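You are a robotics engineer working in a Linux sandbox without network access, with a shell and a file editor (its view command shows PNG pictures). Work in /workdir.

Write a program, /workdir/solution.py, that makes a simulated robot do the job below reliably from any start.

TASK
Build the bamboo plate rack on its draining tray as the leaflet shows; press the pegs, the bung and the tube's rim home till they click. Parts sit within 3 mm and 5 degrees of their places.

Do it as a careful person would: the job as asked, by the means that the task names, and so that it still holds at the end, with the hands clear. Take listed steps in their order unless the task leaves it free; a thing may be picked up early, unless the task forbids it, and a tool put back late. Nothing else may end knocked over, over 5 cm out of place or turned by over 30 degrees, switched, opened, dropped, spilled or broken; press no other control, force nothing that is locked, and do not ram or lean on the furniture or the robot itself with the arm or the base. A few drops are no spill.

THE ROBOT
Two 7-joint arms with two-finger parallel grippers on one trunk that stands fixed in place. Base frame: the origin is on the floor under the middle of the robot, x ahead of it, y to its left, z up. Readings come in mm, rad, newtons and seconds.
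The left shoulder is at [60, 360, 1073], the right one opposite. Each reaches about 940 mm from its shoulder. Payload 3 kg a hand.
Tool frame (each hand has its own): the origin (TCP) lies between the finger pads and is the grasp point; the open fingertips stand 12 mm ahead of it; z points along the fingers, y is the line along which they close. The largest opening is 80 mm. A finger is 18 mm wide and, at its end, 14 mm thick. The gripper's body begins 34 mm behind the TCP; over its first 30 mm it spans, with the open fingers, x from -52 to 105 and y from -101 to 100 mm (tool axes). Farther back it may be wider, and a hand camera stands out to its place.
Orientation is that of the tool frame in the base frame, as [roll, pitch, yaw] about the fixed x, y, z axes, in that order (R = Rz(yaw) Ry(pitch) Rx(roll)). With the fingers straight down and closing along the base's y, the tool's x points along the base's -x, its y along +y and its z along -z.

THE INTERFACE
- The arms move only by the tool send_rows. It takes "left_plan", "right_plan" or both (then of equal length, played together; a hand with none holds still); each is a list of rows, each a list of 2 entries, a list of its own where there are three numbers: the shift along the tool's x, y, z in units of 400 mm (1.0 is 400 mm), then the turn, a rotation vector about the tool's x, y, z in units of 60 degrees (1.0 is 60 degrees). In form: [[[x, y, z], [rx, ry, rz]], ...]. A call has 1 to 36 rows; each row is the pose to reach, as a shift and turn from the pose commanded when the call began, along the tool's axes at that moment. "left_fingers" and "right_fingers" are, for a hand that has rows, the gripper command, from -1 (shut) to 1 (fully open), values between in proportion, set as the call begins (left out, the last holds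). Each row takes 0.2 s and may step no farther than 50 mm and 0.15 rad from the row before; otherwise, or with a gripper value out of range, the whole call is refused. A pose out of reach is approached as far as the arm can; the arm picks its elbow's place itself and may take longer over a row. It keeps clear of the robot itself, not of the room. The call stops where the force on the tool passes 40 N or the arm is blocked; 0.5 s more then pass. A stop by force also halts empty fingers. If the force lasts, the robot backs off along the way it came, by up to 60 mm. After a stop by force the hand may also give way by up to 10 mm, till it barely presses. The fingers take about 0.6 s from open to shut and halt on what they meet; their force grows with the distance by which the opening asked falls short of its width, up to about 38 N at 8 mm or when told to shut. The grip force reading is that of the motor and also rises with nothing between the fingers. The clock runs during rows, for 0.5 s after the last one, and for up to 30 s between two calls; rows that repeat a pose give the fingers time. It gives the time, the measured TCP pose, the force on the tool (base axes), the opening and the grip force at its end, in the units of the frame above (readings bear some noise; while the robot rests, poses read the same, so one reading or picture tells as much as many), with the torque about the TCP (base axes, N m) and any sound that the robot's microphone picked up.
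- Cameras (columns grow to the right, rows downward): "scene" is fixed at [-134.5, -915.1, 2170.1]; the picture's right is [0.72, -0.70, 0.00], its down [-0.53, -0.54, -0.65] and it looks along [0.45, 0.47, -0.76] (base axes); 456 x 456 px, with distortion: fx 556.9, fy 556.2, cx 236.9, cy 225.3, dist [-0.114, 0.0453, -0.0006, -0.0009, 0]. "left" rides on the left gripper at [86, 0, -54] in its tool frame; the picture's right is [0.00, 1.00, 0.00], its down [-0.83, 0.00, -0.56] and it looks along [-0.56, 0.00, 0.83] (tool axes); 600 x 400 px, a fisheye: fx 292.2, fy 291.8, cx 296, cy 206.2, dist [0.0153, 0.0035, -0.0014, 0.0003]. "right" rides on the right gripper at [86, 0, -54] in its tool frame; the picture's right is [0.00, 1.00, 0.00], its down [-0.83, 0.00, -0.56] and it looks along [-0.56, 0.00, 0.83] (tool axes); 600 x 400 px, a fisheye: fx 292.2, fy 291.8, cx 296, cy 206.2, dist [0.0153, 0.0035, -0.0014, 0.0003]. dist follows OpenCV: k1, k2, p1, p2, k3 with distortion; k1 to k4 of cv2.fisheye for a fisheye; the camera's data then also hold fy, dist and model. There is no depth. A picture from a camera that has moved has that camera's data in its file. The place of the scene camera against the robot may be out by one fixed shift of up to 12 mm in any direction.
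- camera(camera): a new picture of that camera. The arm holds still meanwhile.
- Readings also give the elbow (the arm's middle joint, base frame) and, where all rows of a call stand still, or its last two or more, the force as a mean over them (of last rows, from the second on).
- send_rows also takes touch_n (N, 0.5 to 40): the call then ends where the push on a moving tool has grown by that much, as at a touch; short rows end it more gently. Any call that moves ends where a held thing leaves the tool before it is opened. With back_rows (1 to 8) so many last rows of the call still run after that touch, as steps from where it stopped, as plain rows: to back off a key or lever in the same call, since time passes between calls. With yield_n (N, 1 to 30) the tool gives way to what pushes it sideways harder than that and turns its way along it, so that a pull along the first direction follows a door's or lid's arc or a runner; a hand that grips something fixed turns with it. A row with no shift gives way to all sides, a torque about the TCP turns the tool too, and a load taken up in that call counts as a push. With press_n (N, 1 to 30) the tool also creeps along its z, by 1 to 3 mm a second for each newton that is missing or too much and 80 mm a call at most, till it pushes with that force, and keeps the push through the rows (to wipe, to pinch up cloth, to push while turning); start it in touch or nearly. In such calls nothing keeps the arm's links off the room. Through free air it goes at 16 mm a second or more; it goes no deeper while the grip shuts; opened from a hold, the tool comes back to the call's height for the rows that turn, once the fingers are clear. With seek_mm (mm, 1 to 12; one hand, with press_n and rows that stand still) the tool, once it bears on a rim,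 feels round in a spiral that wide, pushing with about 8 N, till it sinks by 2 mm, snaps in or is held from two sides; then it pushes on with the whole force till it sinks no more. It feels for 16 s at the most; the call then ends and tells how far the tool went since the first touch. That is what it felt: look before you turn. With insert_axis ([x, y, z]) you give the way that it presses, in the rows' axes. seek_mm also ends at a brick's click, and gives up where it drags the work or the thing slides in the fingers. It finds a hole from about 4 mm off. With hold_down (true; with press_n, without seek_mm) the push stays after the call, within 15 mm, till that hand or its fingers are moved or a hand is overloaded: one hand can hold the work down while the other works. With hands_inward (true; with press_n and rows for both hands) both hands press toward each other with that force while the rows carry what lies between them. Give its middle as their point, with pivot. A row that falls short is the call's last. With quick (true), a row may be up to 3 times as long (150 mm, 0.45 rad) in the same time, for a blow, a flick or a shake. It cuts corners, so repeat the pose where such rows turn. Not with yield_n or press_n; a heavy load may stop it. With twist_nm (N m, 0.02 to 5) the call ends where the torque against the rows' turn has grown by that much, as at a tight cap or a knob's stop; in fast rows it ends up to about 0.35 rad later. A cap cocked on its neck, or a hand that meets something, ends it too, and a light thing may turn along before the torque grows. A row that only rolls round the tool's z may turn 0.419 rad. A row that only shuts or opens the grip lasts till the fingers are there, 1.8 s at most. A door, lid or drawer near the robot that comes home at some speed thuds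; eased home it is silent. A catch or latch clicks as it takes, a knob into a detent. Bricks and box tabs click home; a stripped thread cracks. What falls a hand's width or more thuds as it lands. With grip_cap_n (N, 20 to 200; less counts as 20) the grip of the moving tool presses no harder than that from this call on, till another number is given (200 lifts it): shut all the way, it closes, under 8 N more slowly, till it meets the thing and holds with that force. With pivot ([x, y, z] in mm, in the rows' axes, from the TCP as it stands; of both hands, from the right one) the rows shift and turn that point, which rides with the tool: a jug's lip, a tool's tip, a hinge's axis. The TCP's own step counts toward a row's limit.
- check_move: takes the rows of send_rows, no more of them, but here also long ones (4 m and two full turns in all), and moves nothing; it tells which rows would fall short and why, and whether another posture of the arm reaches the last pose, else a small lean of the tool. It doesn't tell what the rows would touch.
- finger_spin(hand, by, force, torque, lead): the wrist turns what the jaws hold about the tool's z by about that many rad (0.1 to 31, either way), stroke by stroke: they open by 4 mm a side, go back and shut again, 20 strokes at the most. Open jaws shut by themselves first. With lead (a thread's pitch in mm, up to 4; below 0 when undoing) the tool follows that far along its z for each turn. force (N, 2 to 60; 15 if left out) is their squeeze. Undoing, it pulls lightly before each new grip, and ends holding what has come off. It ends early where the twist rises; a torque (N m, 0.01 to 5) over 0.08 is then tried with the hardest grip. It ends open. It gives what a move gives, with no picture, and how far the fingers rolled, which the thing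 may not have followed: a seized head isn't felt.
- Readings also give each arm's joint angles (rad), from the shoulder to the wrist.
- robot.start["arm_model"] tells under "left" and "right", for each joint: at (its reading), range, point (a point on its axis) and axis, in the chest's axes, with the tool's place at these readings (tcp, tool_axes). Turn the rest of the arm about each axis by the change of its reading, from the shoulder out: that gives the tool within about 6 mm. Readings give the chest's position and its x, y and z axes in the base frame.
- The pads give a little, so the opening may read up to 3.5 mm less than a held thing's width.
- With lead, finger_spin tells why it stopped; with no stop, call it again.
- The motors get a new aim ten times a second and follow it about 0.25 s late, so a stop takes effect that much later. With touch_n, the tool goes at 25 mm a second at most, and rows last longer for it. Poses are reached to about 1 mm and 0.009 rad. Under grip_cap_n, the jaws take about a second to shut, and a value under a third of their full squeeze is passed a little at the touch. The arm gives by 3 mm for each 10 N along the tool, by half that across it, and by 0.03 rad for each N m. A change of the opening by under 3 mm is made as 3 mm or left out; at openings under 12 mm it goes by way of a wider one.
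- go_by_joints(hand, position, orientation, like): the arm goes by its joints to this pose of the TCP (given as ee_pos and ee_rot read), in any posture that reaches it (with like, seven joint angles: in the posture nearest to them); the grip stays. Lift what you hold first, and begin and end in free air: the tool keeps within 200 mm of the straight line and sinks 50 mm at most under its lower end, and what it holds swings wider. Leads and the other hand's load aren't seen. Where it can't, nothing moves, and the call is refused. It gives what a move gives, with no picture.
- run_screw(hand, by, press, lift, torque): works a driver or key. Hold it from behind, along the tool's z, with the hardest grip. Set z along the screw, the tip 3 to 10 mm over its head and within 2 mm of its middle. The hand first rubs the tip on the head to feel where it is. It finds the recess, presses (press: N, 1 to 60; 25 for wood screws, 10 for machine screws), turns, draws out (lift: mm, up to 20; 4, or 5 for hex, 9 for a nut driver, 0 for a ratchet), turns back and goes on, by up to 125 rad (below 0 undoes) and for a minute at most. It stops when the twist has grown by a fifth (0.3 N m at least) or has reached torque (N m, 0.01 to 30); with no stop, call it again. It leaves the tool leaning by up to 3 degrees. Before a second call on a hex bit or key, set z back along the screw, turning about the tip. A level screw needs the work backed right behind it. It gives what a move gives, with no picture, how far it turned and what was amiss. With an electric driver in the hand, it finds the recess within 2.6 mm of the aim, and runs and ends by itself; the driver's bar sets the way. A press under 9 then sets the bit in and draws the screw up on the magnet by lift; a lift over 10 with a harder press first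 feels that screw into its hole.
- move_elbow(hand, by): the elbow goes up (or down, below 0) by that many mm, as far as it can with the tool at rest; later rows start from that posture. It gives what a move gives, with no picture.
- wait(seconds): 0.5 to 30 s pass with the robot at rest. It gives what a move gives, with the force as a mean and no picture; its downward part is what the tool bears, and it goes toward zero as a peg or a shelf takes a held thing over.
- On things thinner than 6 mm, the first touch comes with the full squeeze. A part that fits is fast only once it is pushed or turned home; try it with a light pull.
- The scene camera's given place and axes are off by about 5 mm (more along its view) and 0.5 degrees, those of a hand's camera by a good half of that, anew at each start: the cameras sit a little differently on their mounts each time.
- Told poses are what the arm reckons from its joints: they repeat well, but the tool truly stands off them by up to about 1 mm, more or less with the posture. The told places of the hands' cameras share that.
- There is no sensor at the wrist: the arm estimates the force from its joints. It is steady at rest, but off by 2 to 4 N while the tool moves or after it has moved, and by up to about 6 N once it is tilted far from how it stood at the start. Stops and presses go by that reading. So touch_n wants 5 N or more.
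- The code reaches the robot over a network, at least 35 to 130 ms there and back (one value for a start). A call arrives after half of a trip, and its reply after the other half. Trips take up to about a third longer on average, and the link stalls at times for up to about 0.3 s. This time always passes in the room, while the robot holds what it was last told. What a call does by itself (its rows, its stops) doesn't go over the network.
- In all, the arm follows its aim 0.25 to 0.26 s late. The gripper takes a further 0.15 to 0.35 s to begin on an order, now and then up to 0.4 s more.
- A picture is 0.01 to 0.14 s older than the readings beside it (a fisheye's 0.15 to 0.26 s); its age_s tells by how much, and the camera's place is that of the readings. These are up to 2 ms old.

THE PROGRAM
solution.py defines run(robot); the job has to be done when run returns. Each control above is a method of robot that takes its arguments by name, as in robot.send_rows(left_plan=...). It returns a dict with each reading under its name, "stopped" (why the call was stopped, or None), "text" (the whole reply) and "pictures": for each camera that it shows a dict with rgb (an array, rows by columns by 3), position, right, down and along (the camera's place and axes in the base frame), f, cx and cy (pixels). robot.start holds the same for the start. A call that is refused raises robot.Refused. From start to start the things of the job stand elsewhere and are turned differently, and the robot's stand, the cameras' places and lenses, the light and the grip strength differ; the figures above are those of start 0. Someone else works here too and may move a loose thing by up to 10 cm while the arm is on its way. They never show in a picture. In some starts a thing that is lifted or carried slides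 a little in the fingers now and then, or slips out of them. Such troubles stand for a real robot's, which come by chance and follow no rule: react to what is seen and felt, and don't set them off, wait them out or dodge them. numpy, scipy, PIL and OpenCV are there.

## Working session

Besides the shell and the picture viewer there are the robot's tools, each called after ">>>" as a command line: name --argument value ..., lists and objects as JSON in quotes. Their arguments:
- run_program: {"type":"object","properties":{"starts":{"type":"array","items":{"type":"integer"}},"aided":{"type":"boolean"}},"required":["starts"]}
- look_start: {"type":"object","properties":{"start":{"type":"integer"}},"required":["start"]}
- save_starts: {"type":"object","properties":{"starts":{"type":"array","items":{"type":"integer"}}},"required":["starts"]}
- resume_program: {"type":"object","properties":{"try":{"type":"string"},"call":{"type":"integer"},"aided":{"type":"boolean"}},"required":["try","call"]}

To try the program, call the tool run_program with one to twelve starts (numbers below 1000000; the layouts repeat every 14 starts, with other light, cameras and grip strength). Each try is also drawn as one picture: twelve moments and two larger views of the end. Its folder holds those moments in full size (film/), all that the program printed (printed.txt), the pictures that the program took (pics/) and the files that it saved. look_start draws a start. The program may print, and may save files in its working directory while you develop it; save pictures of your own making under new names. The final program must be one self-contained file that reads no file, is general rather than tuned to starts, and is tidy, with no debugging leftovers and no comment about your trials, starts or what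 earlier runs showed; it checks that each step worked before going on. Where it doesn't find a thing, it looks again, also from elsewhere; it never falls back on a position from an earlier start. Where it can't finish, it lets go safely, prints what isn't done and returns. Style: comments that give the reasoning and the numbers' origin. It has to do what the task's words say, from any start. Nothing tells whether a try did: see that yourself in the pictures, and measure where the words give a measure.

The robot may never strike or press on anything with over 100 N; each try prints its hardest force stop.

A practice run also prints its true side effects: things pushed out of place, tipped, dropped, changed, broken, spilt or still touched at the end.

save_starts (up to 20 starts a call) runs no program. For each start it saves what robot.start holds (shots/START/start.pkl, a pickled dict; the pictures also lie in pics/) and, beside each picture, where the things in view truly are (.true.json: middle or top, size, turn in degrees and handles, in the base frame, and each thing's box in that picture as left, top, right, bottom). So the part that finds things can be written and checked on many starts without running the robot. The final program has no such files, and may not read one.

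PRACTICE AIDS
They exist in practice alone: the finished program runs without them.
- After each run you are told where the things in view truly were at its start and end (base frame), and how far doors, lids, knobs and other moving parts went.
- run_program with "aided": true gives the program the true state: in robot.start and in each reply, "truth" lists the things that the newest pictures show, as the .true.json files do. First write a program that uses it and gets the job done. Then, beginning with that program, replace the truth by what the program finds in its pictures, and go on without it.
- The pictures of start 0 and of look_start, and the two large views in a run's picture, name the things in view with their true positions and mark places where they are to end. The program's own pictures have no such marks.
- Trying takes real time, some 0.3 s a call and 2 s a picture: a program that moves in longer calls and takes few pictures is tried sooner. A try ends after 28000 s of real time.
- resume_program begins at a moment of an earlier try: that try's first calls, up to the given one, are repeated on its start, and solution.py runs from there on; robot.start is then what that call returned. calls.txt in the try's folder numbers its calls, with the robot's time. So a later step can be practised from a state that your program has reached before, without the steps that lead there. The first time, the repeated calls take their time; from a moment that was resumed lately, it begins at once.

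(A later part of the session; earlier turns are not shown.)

View /workdir/tmp/a.png

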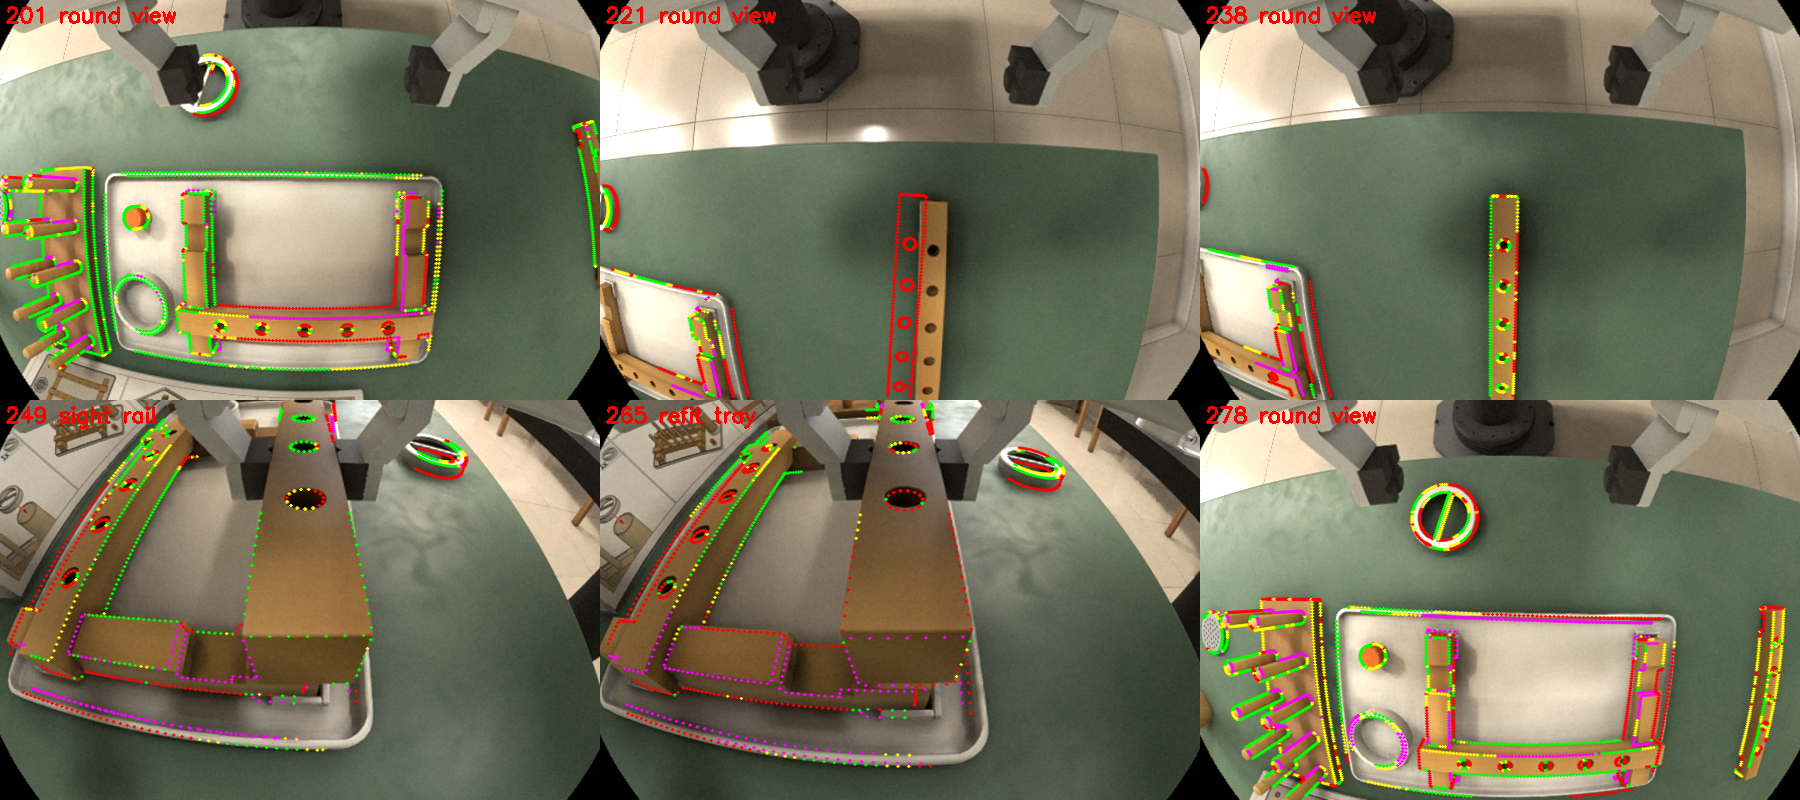

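```bash
cd /workdir && wc -l src/*.py && cat mk.sh && cat src/f_job.py
```

```text
   363 src/a_shapes.py
   306 src/b_vision.py
   172 src/c_search.py
   132 src/c_trace.py
   195 src/d_arm.py
   402 src/e_plan.py
   656 src/f_job.py
  2226 total
#!/bin/sh
# build solution.py from the sources, plus an optional trial tail
cd /workdir; cat src/*.py > solution.py; for f in "$@"; do cat $f >> solution.py; done; python3 -m py_compile solution.py


# ----------------------------------------------------------------------------
# The job.
# ----------------------------------------------------------------------------

COUNTS = {"tube": 1, "holder": 1, "rail": 2, "foot": 2, "bung": 1, "rim": 1, "sieve": 1}
PRESSED = ("bung", "peg", "rim")
HEADROOM = 18.0  # over all things on a way; a part may slide some 10 mm down in the fingers
MOST_MOVES, MOST_TROUBLES = 16, 6  # for one part; righting it alone may take four moves


def note(*words):
    pass


def miss_of(pose, goal):
    """Shift (mm) and turn (degrees) from a pose to its goal, in the goal's axes."""
    twist = to_twist(inverse(goal) @ pose)
    return twist[:3], np.degrees(twist[3:])


def strays_by(part, seat):
    """How far a part's edges lie from where they would in the seat, whichever way round it fits."""
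    return np.abs(distance_to(seat, part.points) - distance_to(part, part.points)).max()


class Job:
    def __init__(self, robot):
        self.link = Link(robot)
        self.arms = [Arm(self.link, side) for side in ("left", "right")]
        self.scene, self.tray, self.table = [], None, None
        self.working = None  # the arm that is not parked
        self.load = None  # the part in its fingers
        self.load_gap, self.hold = None, None  # their gap, and the tool in the part's frame, as known without a picture
        self.felt_slide = False
        self.vouched_for = None  # a thing that was doubted, and then found where it was taken to be
        self.columns = {}  # of each peg in the holder
        self.clicked, self.fitted = set(), []

    def all_but(self, *things):
        return [thing for thing in self.scene if not set(things) & set(thing.lineage())]

    # -- moving about ---------------------------------------------------------

    def room_on(self, arm, way):
        """The least room that the hand and its load have at each of these poses."""
        points, way, things = hand_points(round(arm.gap)), np.array(way), self.all_but(self.load)
        if self.load:
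            points = np.vstack([points, apply(self.load.local, self.load.shape.points[::4])])
        world = apply_all(way, points)
        return np.min([clearance(world, 0, things), clearance(arm.posture(way)[3], WRIST_RADIUS, things),
                       world[..., 2].min(axis=1) - TABLE_Z], axis=0)

    def cleared(self, arm, way):
        """The poses, kept within reach and raised where they would pass too near to anything."""
        for _ in range(30):
            way = [arm.within_reach(tool) for tool in way]
            lack = HEADROOM - self.room_on(arm, way)
            if lack.max() <= 0:
                break
            lifts = ndimage.maximum_filter1d(np.where(lack > 0, lack + 5, 0), 3)
            way = [raised(tool, lift) for tool, lift in zip(way, lifts)]
        return way

    def carrying_way(self, arm, start, goal):
        """A load goes low, round tall things rather than over them, and well inside the table's edge."""
        low, ways = min(start[2, 3], goal[2, 3]), []
        aside = unit(np.cross(UP, (goal - start)[:3, 3]))
        for bulge in (0, -70, 70, -140, 140, -220, 220):
            way = [start] + arm.line(start, goal, step=20 / (1 + abs(bulge) / 250))
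            way = [raised(shifted(tool, bulge * np.sin(angle) * aside), (low - tool[2, 3]) * (0 < angle < np.pi))
                   for tool, angle in zip(way, np.linspace(0, np.pi, len(way)))]
            way = np.array(self.cleared(arm, way))
            way[:, 2, 3] = ndimage.grey_closing(way[:, 2, 3], 7, mode="nearest")  # no short dips
            middles = (way @ self.load.local @ pose_of(self.load.shape.middle))[:, :3, 3]
            risks = 50 + way[:, 2, 3] - low + 5 * np.maximum(70 - inside(self.table, middles), 0)
            ways.append((np.linalg.norm(np.diff(middles[:, :2], axis=0), axis=1) @ risks[1:], list(way)))
            if risks.max() < 90 and not bulge:
                break
        return min(ways, key=lambda entry: entry[0])[1]

    def engage(self, arm):
        """One hand works at a time."""
        if self.working not in (None, arm):
            self.park(self.working)
        self.working = arm

    def travel(self, arm, goal, opening=None):
        """Up, across and down."""
        self.engage(arm)
        start = arm.aim
        if self.load:
            # The first stretch is slow and straight up, out of whatever the part stands in.
            lifted = raised(start, np.clip(HEADROOM - self.room_on(arm, [start])[0], 0, HEADROOM))
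            way = arm.line(start, lifted, 6) + arm.through([lifted] + self.carrying_way(arm, lifted, goal) + [goal], 24)
        else:
            way = [start] + arm.line(start, goal)
            if np.linalg.norm((goal - start)[:2, 3]) > 60:  # over everything, wherever it may have been moved to
                way = [raised(tool, max(TABLE_Z + 150 - tool[2, 3], 0)) for tool in way]
            way = self.cleared(arm, way)
            way = arm.line(start, way[0], 25) + arm.through(way, 45) + arm.line(way[-1], goal, 25)
        self.go(arm, way, opening=opening, settle=2)

    def feel(self, arm, way, **options):
        """A move that may end early, at a touch; tells why it did."""
        stopped = arm.follow(way, **options)
        if self.load and arm.gap < self.load_gap - 5:
            part, self.load = self.load, None
            part.attach(None)
            part.pose = rested(part.kind, part.pose)
            note("SLIPPED", part.kind, part.middle)
            raise Trouble(f"the {part.kind} slipped out of the fingers")
        return stopped

    def go(self, arm, way, **options):
        """A move that has to arrive."""
        stopped = self.feel(arm, way, **options)
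        shift, turn = miss_of(arm.tool, way[-1])
        if stopped:
            raise Trouble(stopped)
        if np.linalg.norm(shift) > 6 or np.linalg.norm(turn) > 3:
            arm.fell_short = True
            raise Trouble("the arm fell short of its way")

    def rise(self, arm, by, step=23):
        self.feel(arm, arm.line(arm.aim, raised(arm.aim, by), step), settle=2)

    def park(self, arm):
        """High over the table's end: clear of the other arm, and far enough out not to fold over the shoulder."""
        spot = tool_pose((660, arm.sign * 500, 990), 0)
        if arm.twisted:  # it may be unable to turn the hand, so it goes there as it is
            self.engage(arm)
            self.rise(arm, (spot - arm.aim)[2, 3])
            self.feel(arm, arm.line(arm.aim, shifted(arm.aim, (spot - arm.aim)[:3, 3])))
            arm.untwist(spot)
        else:
            self.travel(arm, spot)
        self.working = None

    # -- looking --------------------------------------------------------------

    def overview(self, shift, close_up):
        """Pictures of the whole table from above and, with close_up, of its middle from three sides."""
        views = [(720, 470, 1010, -180, 34), (720, 260, 1010, -180, 34), (690, 50, 1010, -180, 34)]
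        views += [(720, 40, 880, yaw, 0) for yaw in (-180, -90, 0)] * close_up
        pictures = []
        for arm, (x, y, z, yaw, tilt) in itertools.product(self.arms, views):
            view = tool_pose((x + shift[0], arm.sign * (y + shift[1]), z), arm.sign * yaw, tilt)
            self.travel(arm, self.cleared(arm, [view])[0], FULL_OPENING)
            pictures.append(arm.picture())
        return pictures

    def survey(self):
        """Find everything and calibrate the cameras; if something is missing, look again from elsewhere."""
        for arm in self.arms:
            self.park(arm)
        for shift in ((0, 0), (-70, 70), (30, -50)):
            missing = self.take_stock(self.overview(shift, close_up=True))
            if not missing:
                return
            self.scene = []
        raise Trouble(f"the {missing} is nowhere to be seen")

    def take_stock(self, pictures):
        """Build the scene from the pictures; returns the kind of the first thing that they don't show."""
        self.tray = Thing("tray", np.eye(4))
        self.scene = [self.tray]
        if not search(pictures, self.tray, self.scene, candidates=2):
            return "tray"
        self.calibrate(pictures, (10, 6, 4, 3))
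        self.table = find_table(pictures)
        self.scene += filter(None, [find_leaflet(pictures)])
        for kind, count in COUNTS.items():
            for _ in range(count):
                thing = Thing(kind, np.eye(4))
                self.scene.append(thing)
                for index, at in enumerate(HOLDER_HOLES if kind == "holder" else []):
                    self.scene.append(Thing("peg", pose_of((*at, PEG_IN_HOLDER)), parent=thing))
                    self.columns[self.scene[-1]] = index // 2
                if not search(pictures, thing, self.scene, self.table):
                    return kind
        self.calibrate(pictures, (4, 3, 2.5))
        note("surveyed", "all", pictures[-1])
        return None

    def calibrate(self, pictures, reaches):
        things = [lying_flat(thing) for thing in self.scene if thing.parent is None and thing.kind != "leaflet"]
        mounts = [Unknown(arm.mount, (3, 3, 5), 0.4, np.eye(4)) for arm in self.arms]
        fit(pictures, things + mounts + [swaying(picture) for picture in pictures], self.scene, reaches)

    def refit(self, pictures, thing):
        """Fit a thing at rest, with all that sits in it, to near pictures; tells whether it is there.

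        It is first taken to be where it was: a wide search can lock on to shading in a poorly seen direction.
        """
        before = thing.pose
        guesses = [Guess(before, lambda: [lying_flat(thing, 1.5, 0.7)], (9, 5, 3), 0),
                   Guess(before, lambda: [lying_flat(thing, 10, 10)], (24, 12, 6, 3), 0.1)]
        # A thing that lies against another shows poorly, so less will do once a look from all sides has vouched for it.
        least = 0.25 if thing is self.vouched_for else 0.5
        there = best_fit(pictures, thing, self.scene, guesses, enough=0.8, within=2.0) >= least
        if not there:
            thing.pose = before
        note("refit", thing.kind, there, miss_of(thing.pose, before), pictures[-1])
        return there

    def still_there(self, arm, thing):
        """A near look before a grasp, at the thing and at those that the hand might run into."""
        picture, expected, base = arm.picture(), thing.middle, thing.lineage()[-1]
        if not self.refit([picture], base) or np.linalg.norm(thing.middle - expected) > 6:
            raise Trouble(f"the {base.kind} is not where it was", base)
        for other in self.all_but(base, self.tray, self.vouched_for):
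            if other.kind in BARS + ("tube", "holder") and is_gone(picture, other, self.scene):
                raise Trouble(f"the {other.kind} is not where it was", other)

    def look_round(self, centre):
        """Four pictures of a place, with the camera looking straight down from 260 mm and from four sides."""
        arm = self.working if abs(centre[1]) < 150 else self.arms[int(centre[1] < 0)]
        pictures = []
        for dx, dy in ((10, 0), (-70, 120), (-160, 0), (-70, -120)):
            view = tool_pose((centre[0] + dx, centre[1] + dy, TABLE_Z + 170), 180, 34)
            self.travel(arm, self.cleared(arm, [view])[0], FULL_OPENING)
            pictures.append(arm.picture())
            note("round", "view", pictures[-1])
        return pictures

    def find_in(self, pictures, thing, centre):
        if thing.kind not in GRIPS:
            return search(pictures, thing, self.scene, self.table)
        place = Thing(thing.kind, thing.pose, parent=thing.parent)
        if not locate(pictures, thing, self.scene, self.table, centre):
            return False
        if thing.parent and strays_by(thing, place) < 2.5:
            thing.pose = place.pose
        else:
            thing.attach(None)
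        return True

    def find_again(self, thing):
        """Find a thing anew, and whatever near it may have been knocked; failing that, search the whole table."""
        centre = expected = thing.middle
        for last_try in (False, True):
            pictures = self.look_round(centre)
            near = [other for other in self.all_but(thing) if other.parent is None and other.kind != "leaflet"
                    and distance_to(other, centre) < 80]
            lost = [other for other in near if not self.refit(pictures, other)] + [thing]
            # The largest first, or a foot might be taken for a part of a rail. Till then the rest explain nothing.
            lost.sort(key=lambda other: -other.shape.radius)
            scene, found = self.scene, set()
            for index, other in enumerate(lost):
                self.scene = [entry for entry in scene if not set(lost[index + 1:]) & set(entry.lineage())]
                if self.find_in(pictures, other, centre):
                    found.add(other)
            self.scene = scene
            note("found", thing.kind, [(other.kind, other in found) for other in lost], thing.middle, thing.pose[2, :3], pictures[-1])
            if thing in found:
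                self.vouched_for = thing if np.linalg.norm(thing.middle - expected) < 4 else None
                return
            if last_try:
                raise Trouble(f"the {thing.kind} is nowhere to be seen")
            pictures = self.overview((0, 0), close_up=False)
            if thing.kind in GRIPS:
                _, pose = Trace(pictures, thing.kind, self.all_but(thing), self.table, AREA).take_best()
                centre = apply(pose, thing.shape.middle)
            elif search(pictures, thing, self.scene, self.table):
                centre = thing.middle

    def refit_load(self, picture):
        """Fit the held part, which may have slid down in the fingers and swung about the pads as it did."""
        part, tool = self.load, picture.tool
        # Small parts show too little of that: a guess would fit by chance. A peg's slide is felt instead.
        large = part.kind in BARS + ("tube", "rim")
        slides = (0, 5, 10, 15) if large else (0,)
        swings = (0, -6, 6, -12, 12) if large or (part.kind == "peg" and self.felt_slide) else (0,)
        play = 2.0 if part.kind in BARS or self.felt_slide else 1.0
        guesses = [Guess(raised(tool @ pose_of(pitch=swing) @ inverse(self.hold), -slide),
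                         lambda: [pinched(part, tool, play), swaying(picture)], (8, 4, 3),
                         0.04 * (bool(slide) + bool(swing)))
                   for slide in slides for swing in swings]
        share = best_fit([picture], part, self.scene, guesses, enough=0.8 if part.kind in BARS else np.inf)
< truncated lines 294-384 >
...ng_flat(seat.parent, 3, 1), scene, seat.pose[:3, 3]))
            note("   view", doubts, room, reach)
            costs.append(np.log(np.hypot(*doubts)) - min(room, HEADROOM) / 10 - min(reach, 30) / 20)
        return views[np.argmin(costs)]

    def take_aim(self, plan):
        """Find how the load sits in the fingers, and how its seat lies to it."""
        arm, part, seat = plan.arm, self.load, plan.goal
        self.travel(arm, self.viewpoint(plan))
        picture = arm.picture()
        if not self.refit([picture], self.tray):
            raise Trouble("the tray is not where it was", self.tray)
        self.refit_load(picture)
        self.sight(picture, seat)
        # The height in the fingers is known better from the grasp than from a picture, unless the part has slid.
        slide = (arm.tool @ inverse(self.hold) @ pose_of(part.shape.middle))[2, 3] - part.middle[2]
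        if abs(slide) < 3:
            part.pose = raised(part.pose, slide)
        entry = GRIPS[part.kind].entry
        self.go(arm, arm.line(arm.aim, self.tool_for(plan, entry + 24), step=12))
        if part.kind not in BARS:  # these fit more tightly
            self.feel(arm, arm.line(arm.aim, self.tool_for(plan, entry + 8), step=4), settle=2, touch_n=10)
            self.sight(arm.picture(), seat)

    def tap(self, plan, offset):
        """Lower the load till it touches, this far off the seat's middle; returns its height."""
        arm, entry = plan.arm, GRIPS[self.load.kind].entry
        above = shifted(self.tool_for(plan, entry + 3), offset)
        clear = raised(arm.aim, max(above[2, 3] - arm.aim[2, 3], 0))
        if not self.feel(arm, arm.line(arm.aim, clear, 4) + arm.line(clear, above, 4), settle=1, touch_n=12):
            arm.aim = arm.tool  # what the joints' friction has left undone is added to the next rows
            self.feel(arm, arm.line(above, raised(above, -entry - 7), step=1.1), touch_n=7)
        note("tap", self.load.kind, self.height_over(plan), offset[:2], (self.load.pose - release_pose(plan.goal) @ plan.put)[:2, 3])
        return self.height_over(plan)

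    def has_slid(self, above):
        """Take in that the load touched this much higher than it should have; tells whether that calls for a new look."""
        surprise = abs(above) > 1.8
        self.felt_slide |= surprise
        above = max(above, -2)  # nothing slides up, so it must have missed what it was to touch
        self.load.pose, self.hold = raised(self.load.pose, -above), raised(self.hold, above)
        return surprise

    def probe(self, plan, taps):
        """Lower the load into its seat. Where it lands on the edge, lift it and try a little aside.

        Tapping drags nothing along and can't lever the part round in the pads, as feeling along the edge could.
        """
        arm, kind, grip = plan.arm, self.load.kind, GRIPS[self.load.kind]
        # A first tap on the rail's top, beside the hole, tells how far down a peg reaches.
        if kind == "peg" and self.has_slid(self.tap(plan, 6 * plan.goal.parent.pose[:3, 1]) - grip.entry - 0.4):
            return False
        for count in range(taps):
            # A sunflower spiral, as close as the seats are wide: they take a part that is up to 0.8 mm off.
            height = self.tap(plan, pose_of(yaw=137.5 * count)[:3, 0] * np.sqrt(count) * 0.75)
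            if height > grip.entry + 2.5:
                return not self.has_slid(height - grip.entry)
            if kind == "peg" and grip.within < height < grip.entry - 0.4:  # caught in the hole's mouth
                self.feel(arm, [arm.aim], settle=3, seek_mm=2, press_n=8, insert_axis=list(-arm.tool[2, :3]))
                note("sought", kind, self.height_over(plan))
            if -4 < self.height_over(plan) < grip.within:
                return True
        return False

    def insert(self, plan):
        with plan.arm.trying(self.tool_for(plan, 0)):
            for taps in (6, 10, 16):
                self.take_aim(plan)
                if self.probe(plan, taps):
                    return
                self.rise(plan.arm, GRIPS[self.load.kind].entry + 10 - self.height_over(plan), step=6)
            raise Trouble(f"the {self.load.kind} does not go in")

    def press(self, arm, part, home, forces):
        """Press a part down, no harder than it takes; tells whether it is home, as it is with the tool at that pose."""
        for force in forces:
            # The arm gives by 0.3 mm a newton, and the stop comes a quarter of a second late.
            depth = max((arm.tool - home)[2, 3], 0) + 0.6 * force + 3
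            self.feel(arm, arm.line(arm.aim, raised(arm.aim, -depth), step=1.2), touch_n=force)
            height = (arm.tool - home)[2, 3]
            note("pressed", part.kind, force, height, self.link.clicks)
            if self.link.clicks and part.kind in PRESSED:
                self.clicked.add(part)
                return True
            # The sieve doesn't click, nor does a peg in a hole that is not its own.
            if part.kind in ("sieve", "peg") and -4 < height < 2.5:
                return True
        return False

    def push(self, part, seat, forces):
        """Press on the top of a part that lies in its seat, with the fingertips; tells whether it is home."""
        opening = 46.0 * (part.kind == "rim")  # which is pressed on its ring
        arm, home = plan_push(self.arms, seat, opening, self.all_but(part))
        if not arm:
            raise Trouble(f"there is no room to press the {part.kind} down")
        self.travel(arm, raised(home, 25), opening)
        is_home = self.press(arm, part, home, forces)
        self.rise(arm, LOOK_HEIGHT)
        return is_home

    def drag(self, part):
        """Draw a part that no hand can take into the open, with the shut fingers pressing on it."""
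        arm, tool, shift = plan_drag(self.arms, part, self.all_but(part), self.table)
        note("drag", part.kind, arm and (arm.side, arm.angles(tool), tool[:3, 3], shift))
        if not arm:
            raise Trouble(f"no hand can take the {part.kind}")
        self.travel(arm, raised(tool, 25), 0)
        self.feel(arm, arm.line(arm.aim, raised(tool, -10), step=1.2), touch_n=6)
        pressed = raised(arm.aim, -2.5)  # the arm gives, which makes some 10 N
        self.feel(arm, arm.through([arm.aim, pressed, shifted(pressed, shift)], 4), touch_n=30)
        part.pose = shifted(part.pose, (arm.tool - pressed)[:3, 3] * [1, 1, 0])

    def pull_tray(self, seat):
        """Slide the tray nearer by its wall."""
        cost, arm, hold, shift = plan_pull(self.arms, self.tray, seat, self.scene, self.table)
        note("pull", cost, arm.side if arm else None, shift, hold[:3, 3] if arm else None)
        if cost >= reach_cost(self.arms, seat):
            return
        self.travel(arm, raised(self.tray.pose @ hold, LOOK_HEIGHT), WALL_OPENING)
        self.still_there(arm, self.tray)
        self.grasp(arm, self.tray.pose @ hold, WALL_WIDTH)
        self.feel(arm, arm.line(arm.aim, shifted(arm.aim, shift), step=4), touch_n=15)
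        self.tray.pose = shifted(self.tray.pose, (arm.tool - self.tray.pose @ hold)[:3, 3] * [1, 1, 0])
        arm.set_fingers(WALL_OPENING)
        self.rise(arm, LOOK_HEIGHT)
        self.still_there(arm, self.tray)

    def empty_hand(self):
        """Set aside what the hand holds, and lift the hand clear."""
        arm = self.load.parent if self.load else self.working
        if arm and arm.twisted:
            self.park(arm)
        elif arm and not self.load:
            self.rise(arm, LOOK_HEIGHT)
        if self.load:
            plan = plan_aside(self.arms, self.load, self.all_but(self.load), self.table)
            if not plan.arm:
                raise Trouble(f"there is no room to put the {self.load.kind} down")
            self.set_down(plan)

    # -- the leaflet's steps --------------------------------------------------

    def put_in(self, plan):
        """Put the load into its seat, press it home where it has to click, and make sure of that."""
        arm, part = plan.arm, self.load
        self.link.clicks = 0
        self.insert(plan)
        # Pegs click at 15 N, bung and rim mostly at 24. Harder than that a part would slide up in the fingers.
        is_home = part.kind in PRESSED and self.press(arm, part, self.tool_for(plan, 0), (15, 24))
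        self.let_go(plan)
        if part.kind == "sieve":  # it can hardly be seen in the socket
            is_home = self.push(part, part, (10,))
        elif part.kind in PRESSED:
            is_home = is_home or self.push(part, part, (24, 36))
        else:
            is_home = self.looks_seated(arm, part)
        if not is_home:
            raise Trouble(f"the {part.kind} does not sit right")

    def sort_out(self, doubtful, seat):
        """Empty the hand and find out where a thing is; tells whether it turns out to be in the seat."""
        self.empty_hand()
        if doubtful.kind == seat.kind == "sieve" and strays_by(doubtful, seat) < 40 and self.push(doubtful, seat, (10,)):
            doubtful.pose = seat.pose
        else:
            self.find_again(doubtful)
        seated = doubtful.kind == seat.kind and seat.kind not in PRESSED and strays_by(doubtful, seat) < 2.5
        if seated:
            doubtful.attach(seat.parent)
        return seated

    def install(self, seat, parts):
        """Bring one of the parts to the seat, and return it. After any trouble: empty the hand, look, start afresh."""
        troubles, part, doubtful = 0, None, None
        for arm in self.arms:
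            arm.failures = []
        for _ in range(MOST_MOVES):
            try:
                if doubtful and self.sort_out(doubtful, seat):
                    return doubtful
                doubtful = None
                if reach_cost(self.arms, seat) > 1.5:
                    self.pull_tray(seat)
                plans = {part: plan_step(self.arms, part, seat, self.scene, self.table) for part in parts}
                part = min(plans, key=lambda part: plans[part].cost)
                plan, parts = plans[part], [part]
                if not plan.arm:
                    doubtful = part
                    self.drag(part)
                    continue
                note("plan", part.kind, plan.arm.side, plan.cost, plan.arm.angles(part.pose @ plan.pick @ plan.hold),
                     plan.arm.angles(plan.goal.pose @ plan.put @ plan.hold), plan.hold[:3, 3], plan.goal.middle, plan.goal.pose[2, :3], plan.goal.parent is not None)
                was_upright = not turns_to_go(part.kind, part.pose)
                self.take(part, plan)
                if plan.goal.parent:
                    self.put_in(plan)
                    return part
                self.set_down(plan)
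                doubtful = None if was_upright else part  # one that was turned may have rolled or tipped
            except Trouble as trouble:
                note("TROUBLE", trouble)
                troubles += 1
                if troubles > MOST_TROUBLES:
                    raise
                doubtful = trouble.thing or doubtful or part or self.tray
        raise Trouble(f"the {seat.kind} can't be brought to its place")

    def loose(self, kind):
        return [thing for thing in self.all_but(self.tray) if thing.kind == kind]

    def mount(self, kind, base, local):
        part = self.install(Thing(kind, base.pose @ local, parent=base), self.loose(kind))
        self.fitted.append(kind)
        return part

    def fill(self, rail):
        """Press five pegs home. A peg clicks in one hole only and slides through freely in the others.

        The holder keeps them in the order of the holes, but neither it nor the rail shows from which end.
        So a peg that stays silent is moved on, and each click or silence tells more about the order.
        """
        seats = [Thing("peg", rail.pose @ pose_of((x, 0, RAIL_HEIGHT - TENON)), parent=rail) for x in HOLE_XS]
        orders, silent, stray = [seats, seats[::-1]], set(), None
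        free = sorted(seats, key=lambda seat: -np.linalg.norm(seat.middle - self.arms[1].shoulder))
        while free:
            pairs = [(seat, peg) for seat in free for peg in ([stray] if stray else self.loose("peg"))
                     if (seat, peg) not in silent]
            pairs = [(seat, peg) for seat, peg in pairs
                     if any(order[self.columns[peg]] is seat for order in orders)] or pairs
            if not pairs:
                raise Trouble("a peg clicks in none of the free holes")
            seat = pairs[0][0]
            peg = self.install(seat, [peg for other, peg in pairs if other is seat])
            clicked = peg in self.clicked
            note("PEG", self.columns[peg], seats.index(seat), clicked)
            orders = [order for order in orders if (order[self.columns[peg]] is seat) == clicked]
            stray = None if clicked else peg
            if clicked:
                free.remove(seat)
                self.fitted.append("peg")
            else:
                silent.add((seat, peg))

    def build(self):
        tray = self.tray
        self.mount("bung", tray, pose_of((*BOSS_AT, BOSS_TOP - BUNG_STEM)))
        for x in FOOT_XS:
            self.mount("foot", tray, pose_of((x, 0, TRAY_FLOOR), 90))
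        height = TRAY_FLOOR + FOOT_NOTCH_FLOOR - RAIL_NOTCH
        for rail in [self.mount("rail", tray, pose_of((RAIL_X, y, height))) for y in RAIL_YS]:
            self.fill(rail)
        self.mount("sieve", tray, pose_of((*SOCKET_AT, TRAY_FLOOR)))
        tube = self.mount("tube", tray, pose_of((*SOCKET_AT, TRAY_FLOOR + SIEVE_HEIGHT)))
        along = yaw_of(tray.pose) - yaw_of(tube.pose)
        self.mount("rim", tube, pose_of((0, 0, TUBE_HEIGHT - RIM_SKIRT), along))

    def withdraw(self):
        """Leave both hands empty and clear of the work."""
        for _ in range(3):
            with contextlib.suppress(Trouble):
                self.empty_hand()
                break
        if self.load:  # with no place to put it, it is lowered on to whatever lies under it
            arm, self.load = self.load.parent, None
            arm.follow(arm.line(arm.aim, raised(arm.aim, TABLE_Z - arm.aim[2, 3]), step=2), touch_n=6)
            arm.set_fingers(min(arm.gap + 10, FULL_OPENING))
            self.rise(arm, LOOK_HEIGHT)
        if self.working:
            self.park(self.working)


def run(robot):
    job = Job(robot)
    try:
        job.survey()
        job.build()
    except Trouble as trouble:
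        missing = Counter(COUNTS, peg=len(HOLDER_HOLES)) - Counter(job.fitted + ["holder"])
        print(f"Not finished: {trouble}. Still to be fitted:", ", ".join(f"{kind} x {missing[kind]}" for kind in missing))
    else:
        print("The rack is built.")
    try:
        job.withdraw()
    except Trouble as trouble:
        print("The hands could not be moved clear:", trouble)
```

```bash
cd /workdir && sed -n 290,388p src/f_job.py
```

```text
        loose = (2.0, 2.0, 2.0) if part.kind in BARS else (2.0, 2.0, 0.3)
        unknowns = [swaying(picture), Unknown(part, loose, 1.0, pose_of(part.pose[:3, 3]))]
        unknowns += [lying_flat(thing, 1.0, 0.5) for thing in seat.lineage()[1:]]
        fit([picture], unknowns, self.scene, (8, 4, 3, 2.5))
        note("sight", part.kind, miss_of(part.pose, before[0]), miss_of(seat.pose, before[1]),
             agreement([picture], part, self.scene), agreement([picture], self.tray, self.scene), picture)

    def looks_seated(self, arm, part):
        """Whether a picture shows a part in the place where it was let go; if so, its pose is refined."""
        picture, place = arm.picture(), part.local.copy()
        self.refit([picture], self.tray)
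        unknowns = [swaying(picture), lying_flat(self.tray, 3, 2), lying_flat(part, 1.5, 1, 1.5, 1.5)]
        fit([picture], unknowns, self.scene, (6, 3, 2.5))
        share, seen = agreement([picture], part, self.scene)[0], inverse(place) @ part.local
        off = np.linalg.norm(apply(seen, part.shape.points) - part.shape.points, axis=1).max()
        note("placed", part.kind, off, miss_of(part.local, place), share, picture)
        seated = share >= 0.35 and off <= 4
        part.local = place @ pose_of((*seen[:2, 3], 0), yaw_of(seen)) if seated else place
        return seated

    # -- handling -------------------------------------------------------------

    def grasp(self, arm, tool, width):
        self.go(arm, arm.line(arm.aim, raised(tool, 32), step=10))
        self.feel(arm, arm.line(arm.aim, tool, step=4), touch_n=10)
        if np.linalg.norm((arm.tool - tool)[:3, 3]) > 3:
            raise Trouble("something is in the way of the fingers")
        arm.set_fingers(0)
        note("gripped", arm.gap, miss_of(arm.tool, tool))
        if not width - 3.5 < arm.gap < width + 2:  # the pads give by up to 3.5 mm
            arm.set_fingers(min(width + 16, FULL_OPENING))
            raise Trouble("the fingers did not close on what they should")

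    def take(self, part, plan):
        arm = plan.arm
        if arm.twisted:
            self.park(arm)
        with arm.trying(part.pose @ plan.pick @ plan.hold) as tool:
            self.travel(arm, raised(tool, LOOK_HEIGHT), plan.width + GRIPS[part.kind].play)
            self.still_there(arm, part)
            self.grasp(arm, part.pose @ plan.pick @ plan.hold, plan.width)
        part.pose = part.pose @ plan.pick
        part.attach(arm)
        self.load, self.load_gap, self.hold, self.felt_slide = part, arm.gap, inverse(part.local), False

    def tool_for(self, plan, height, askew=0.0):
        """The tool pose that holds the load this high above where it is to be let go."""
        return raised(release_pose(plan.goal), height) @ pose_of(yaw=askew) @ plan.put @ inverse(self.load.local)

    def height_over(self, plan):
        return (self.load.pose - release_pose(plan.goal) @ plan.put)[2, 3]

    def let_go(self, plan):
        part, self.load = self.load, None
        part.attach(plan.goal.parent)
        part.pose = plan.goal.pose
        plan.arm.set_fingers(plan.width + GRIPS[part.kind].play)
        self.rise(plan.arm, LOOK_HEIGHT)

    def set_down(self, plan):
        """Lower the load till it touches the table."""
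        arm = plan.arm
        with arm.trying(self.tool_for(plan, 0)):
            self.travel(arm, self.tool_for(plan, 24))
            self.refit_load(arm.picture())
            self.feel(arm, arm.line(arm.aim, self.tool_for(plan, 4), step=3)
                      + arm.line(self.tool_for(plan, 4), self.tool_for(plan, -10), step=1.2), touch_n=6)
        note("down", self.load.kind, self.height_over(plan), miss_of(self.load.pose, plan.goal.pose))
        self.let_go(plan)

    def viewpoint(self, plan):
        """A pose beside the seat from which a picture tells most about both the load and the seat."""
        arm, part, seat = plan.arm, self.load, plan.goal
        # The arm ignores turns under half a degree, so a bar arrives turned by more and is then turned true.
        above = self.tool_for(plan, GRIPS[part.kind].entry + 24, askew=1.5 * (part.kind in BARS))
        views = [shifted(above, 30 * (seat.pose @ pose_of(yaw=angle))[:3, 0])
                 for angle in ((90, 270) if part.kind in BARS else range(0, 360, 45))]
        costs = []
        for view, room, reach in zip(views, self.room_on(arm, views), arm.posture(np.array(views))[0]):
            picture, load = arm.last_picture.foreseen(view), Thing(part.kind, view @ part.local)
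            scene = self.all_but(part) + [load]
            doubts = (doubt(picture, pinched(load, view), scene, load.pose[:3, 3]),
                      doubt(picture, lying_flat(seat.parent, 3, 1), scene, seat.pose[:3, 3]))
            note("   view", doubts, room, reach)
            costs.append(np.log(np.hypot(*doubts)) - min(room, HEADROOM) / 10 - min(reach, 30) / 20)
        return views[np.argmin(costs)]

    def take_aim(self, plan):
        """Find how the load sits in the fingers, and how its seat lies to it."""
        arm, part, seat = plan.arm, self.load, plan.goal
        self.travel(arm, self.viewpoint(plan))
        picture = arm.picture()
        if not self.refit([picture], self.tray):
            raise Trouble("the tray is not where it was", self.tray)
        self.refit_load(picture)
        self.sight(picture, seat)
        # The height in the fingers is known better from the grasp than from a picture, unless the part has slid.
        slide = (arm.tool @ inverse(self.hold) @ pose_of(part.shape.middle))[2, 3] - part.middle[2]
        if abs(slide) < 3:
```

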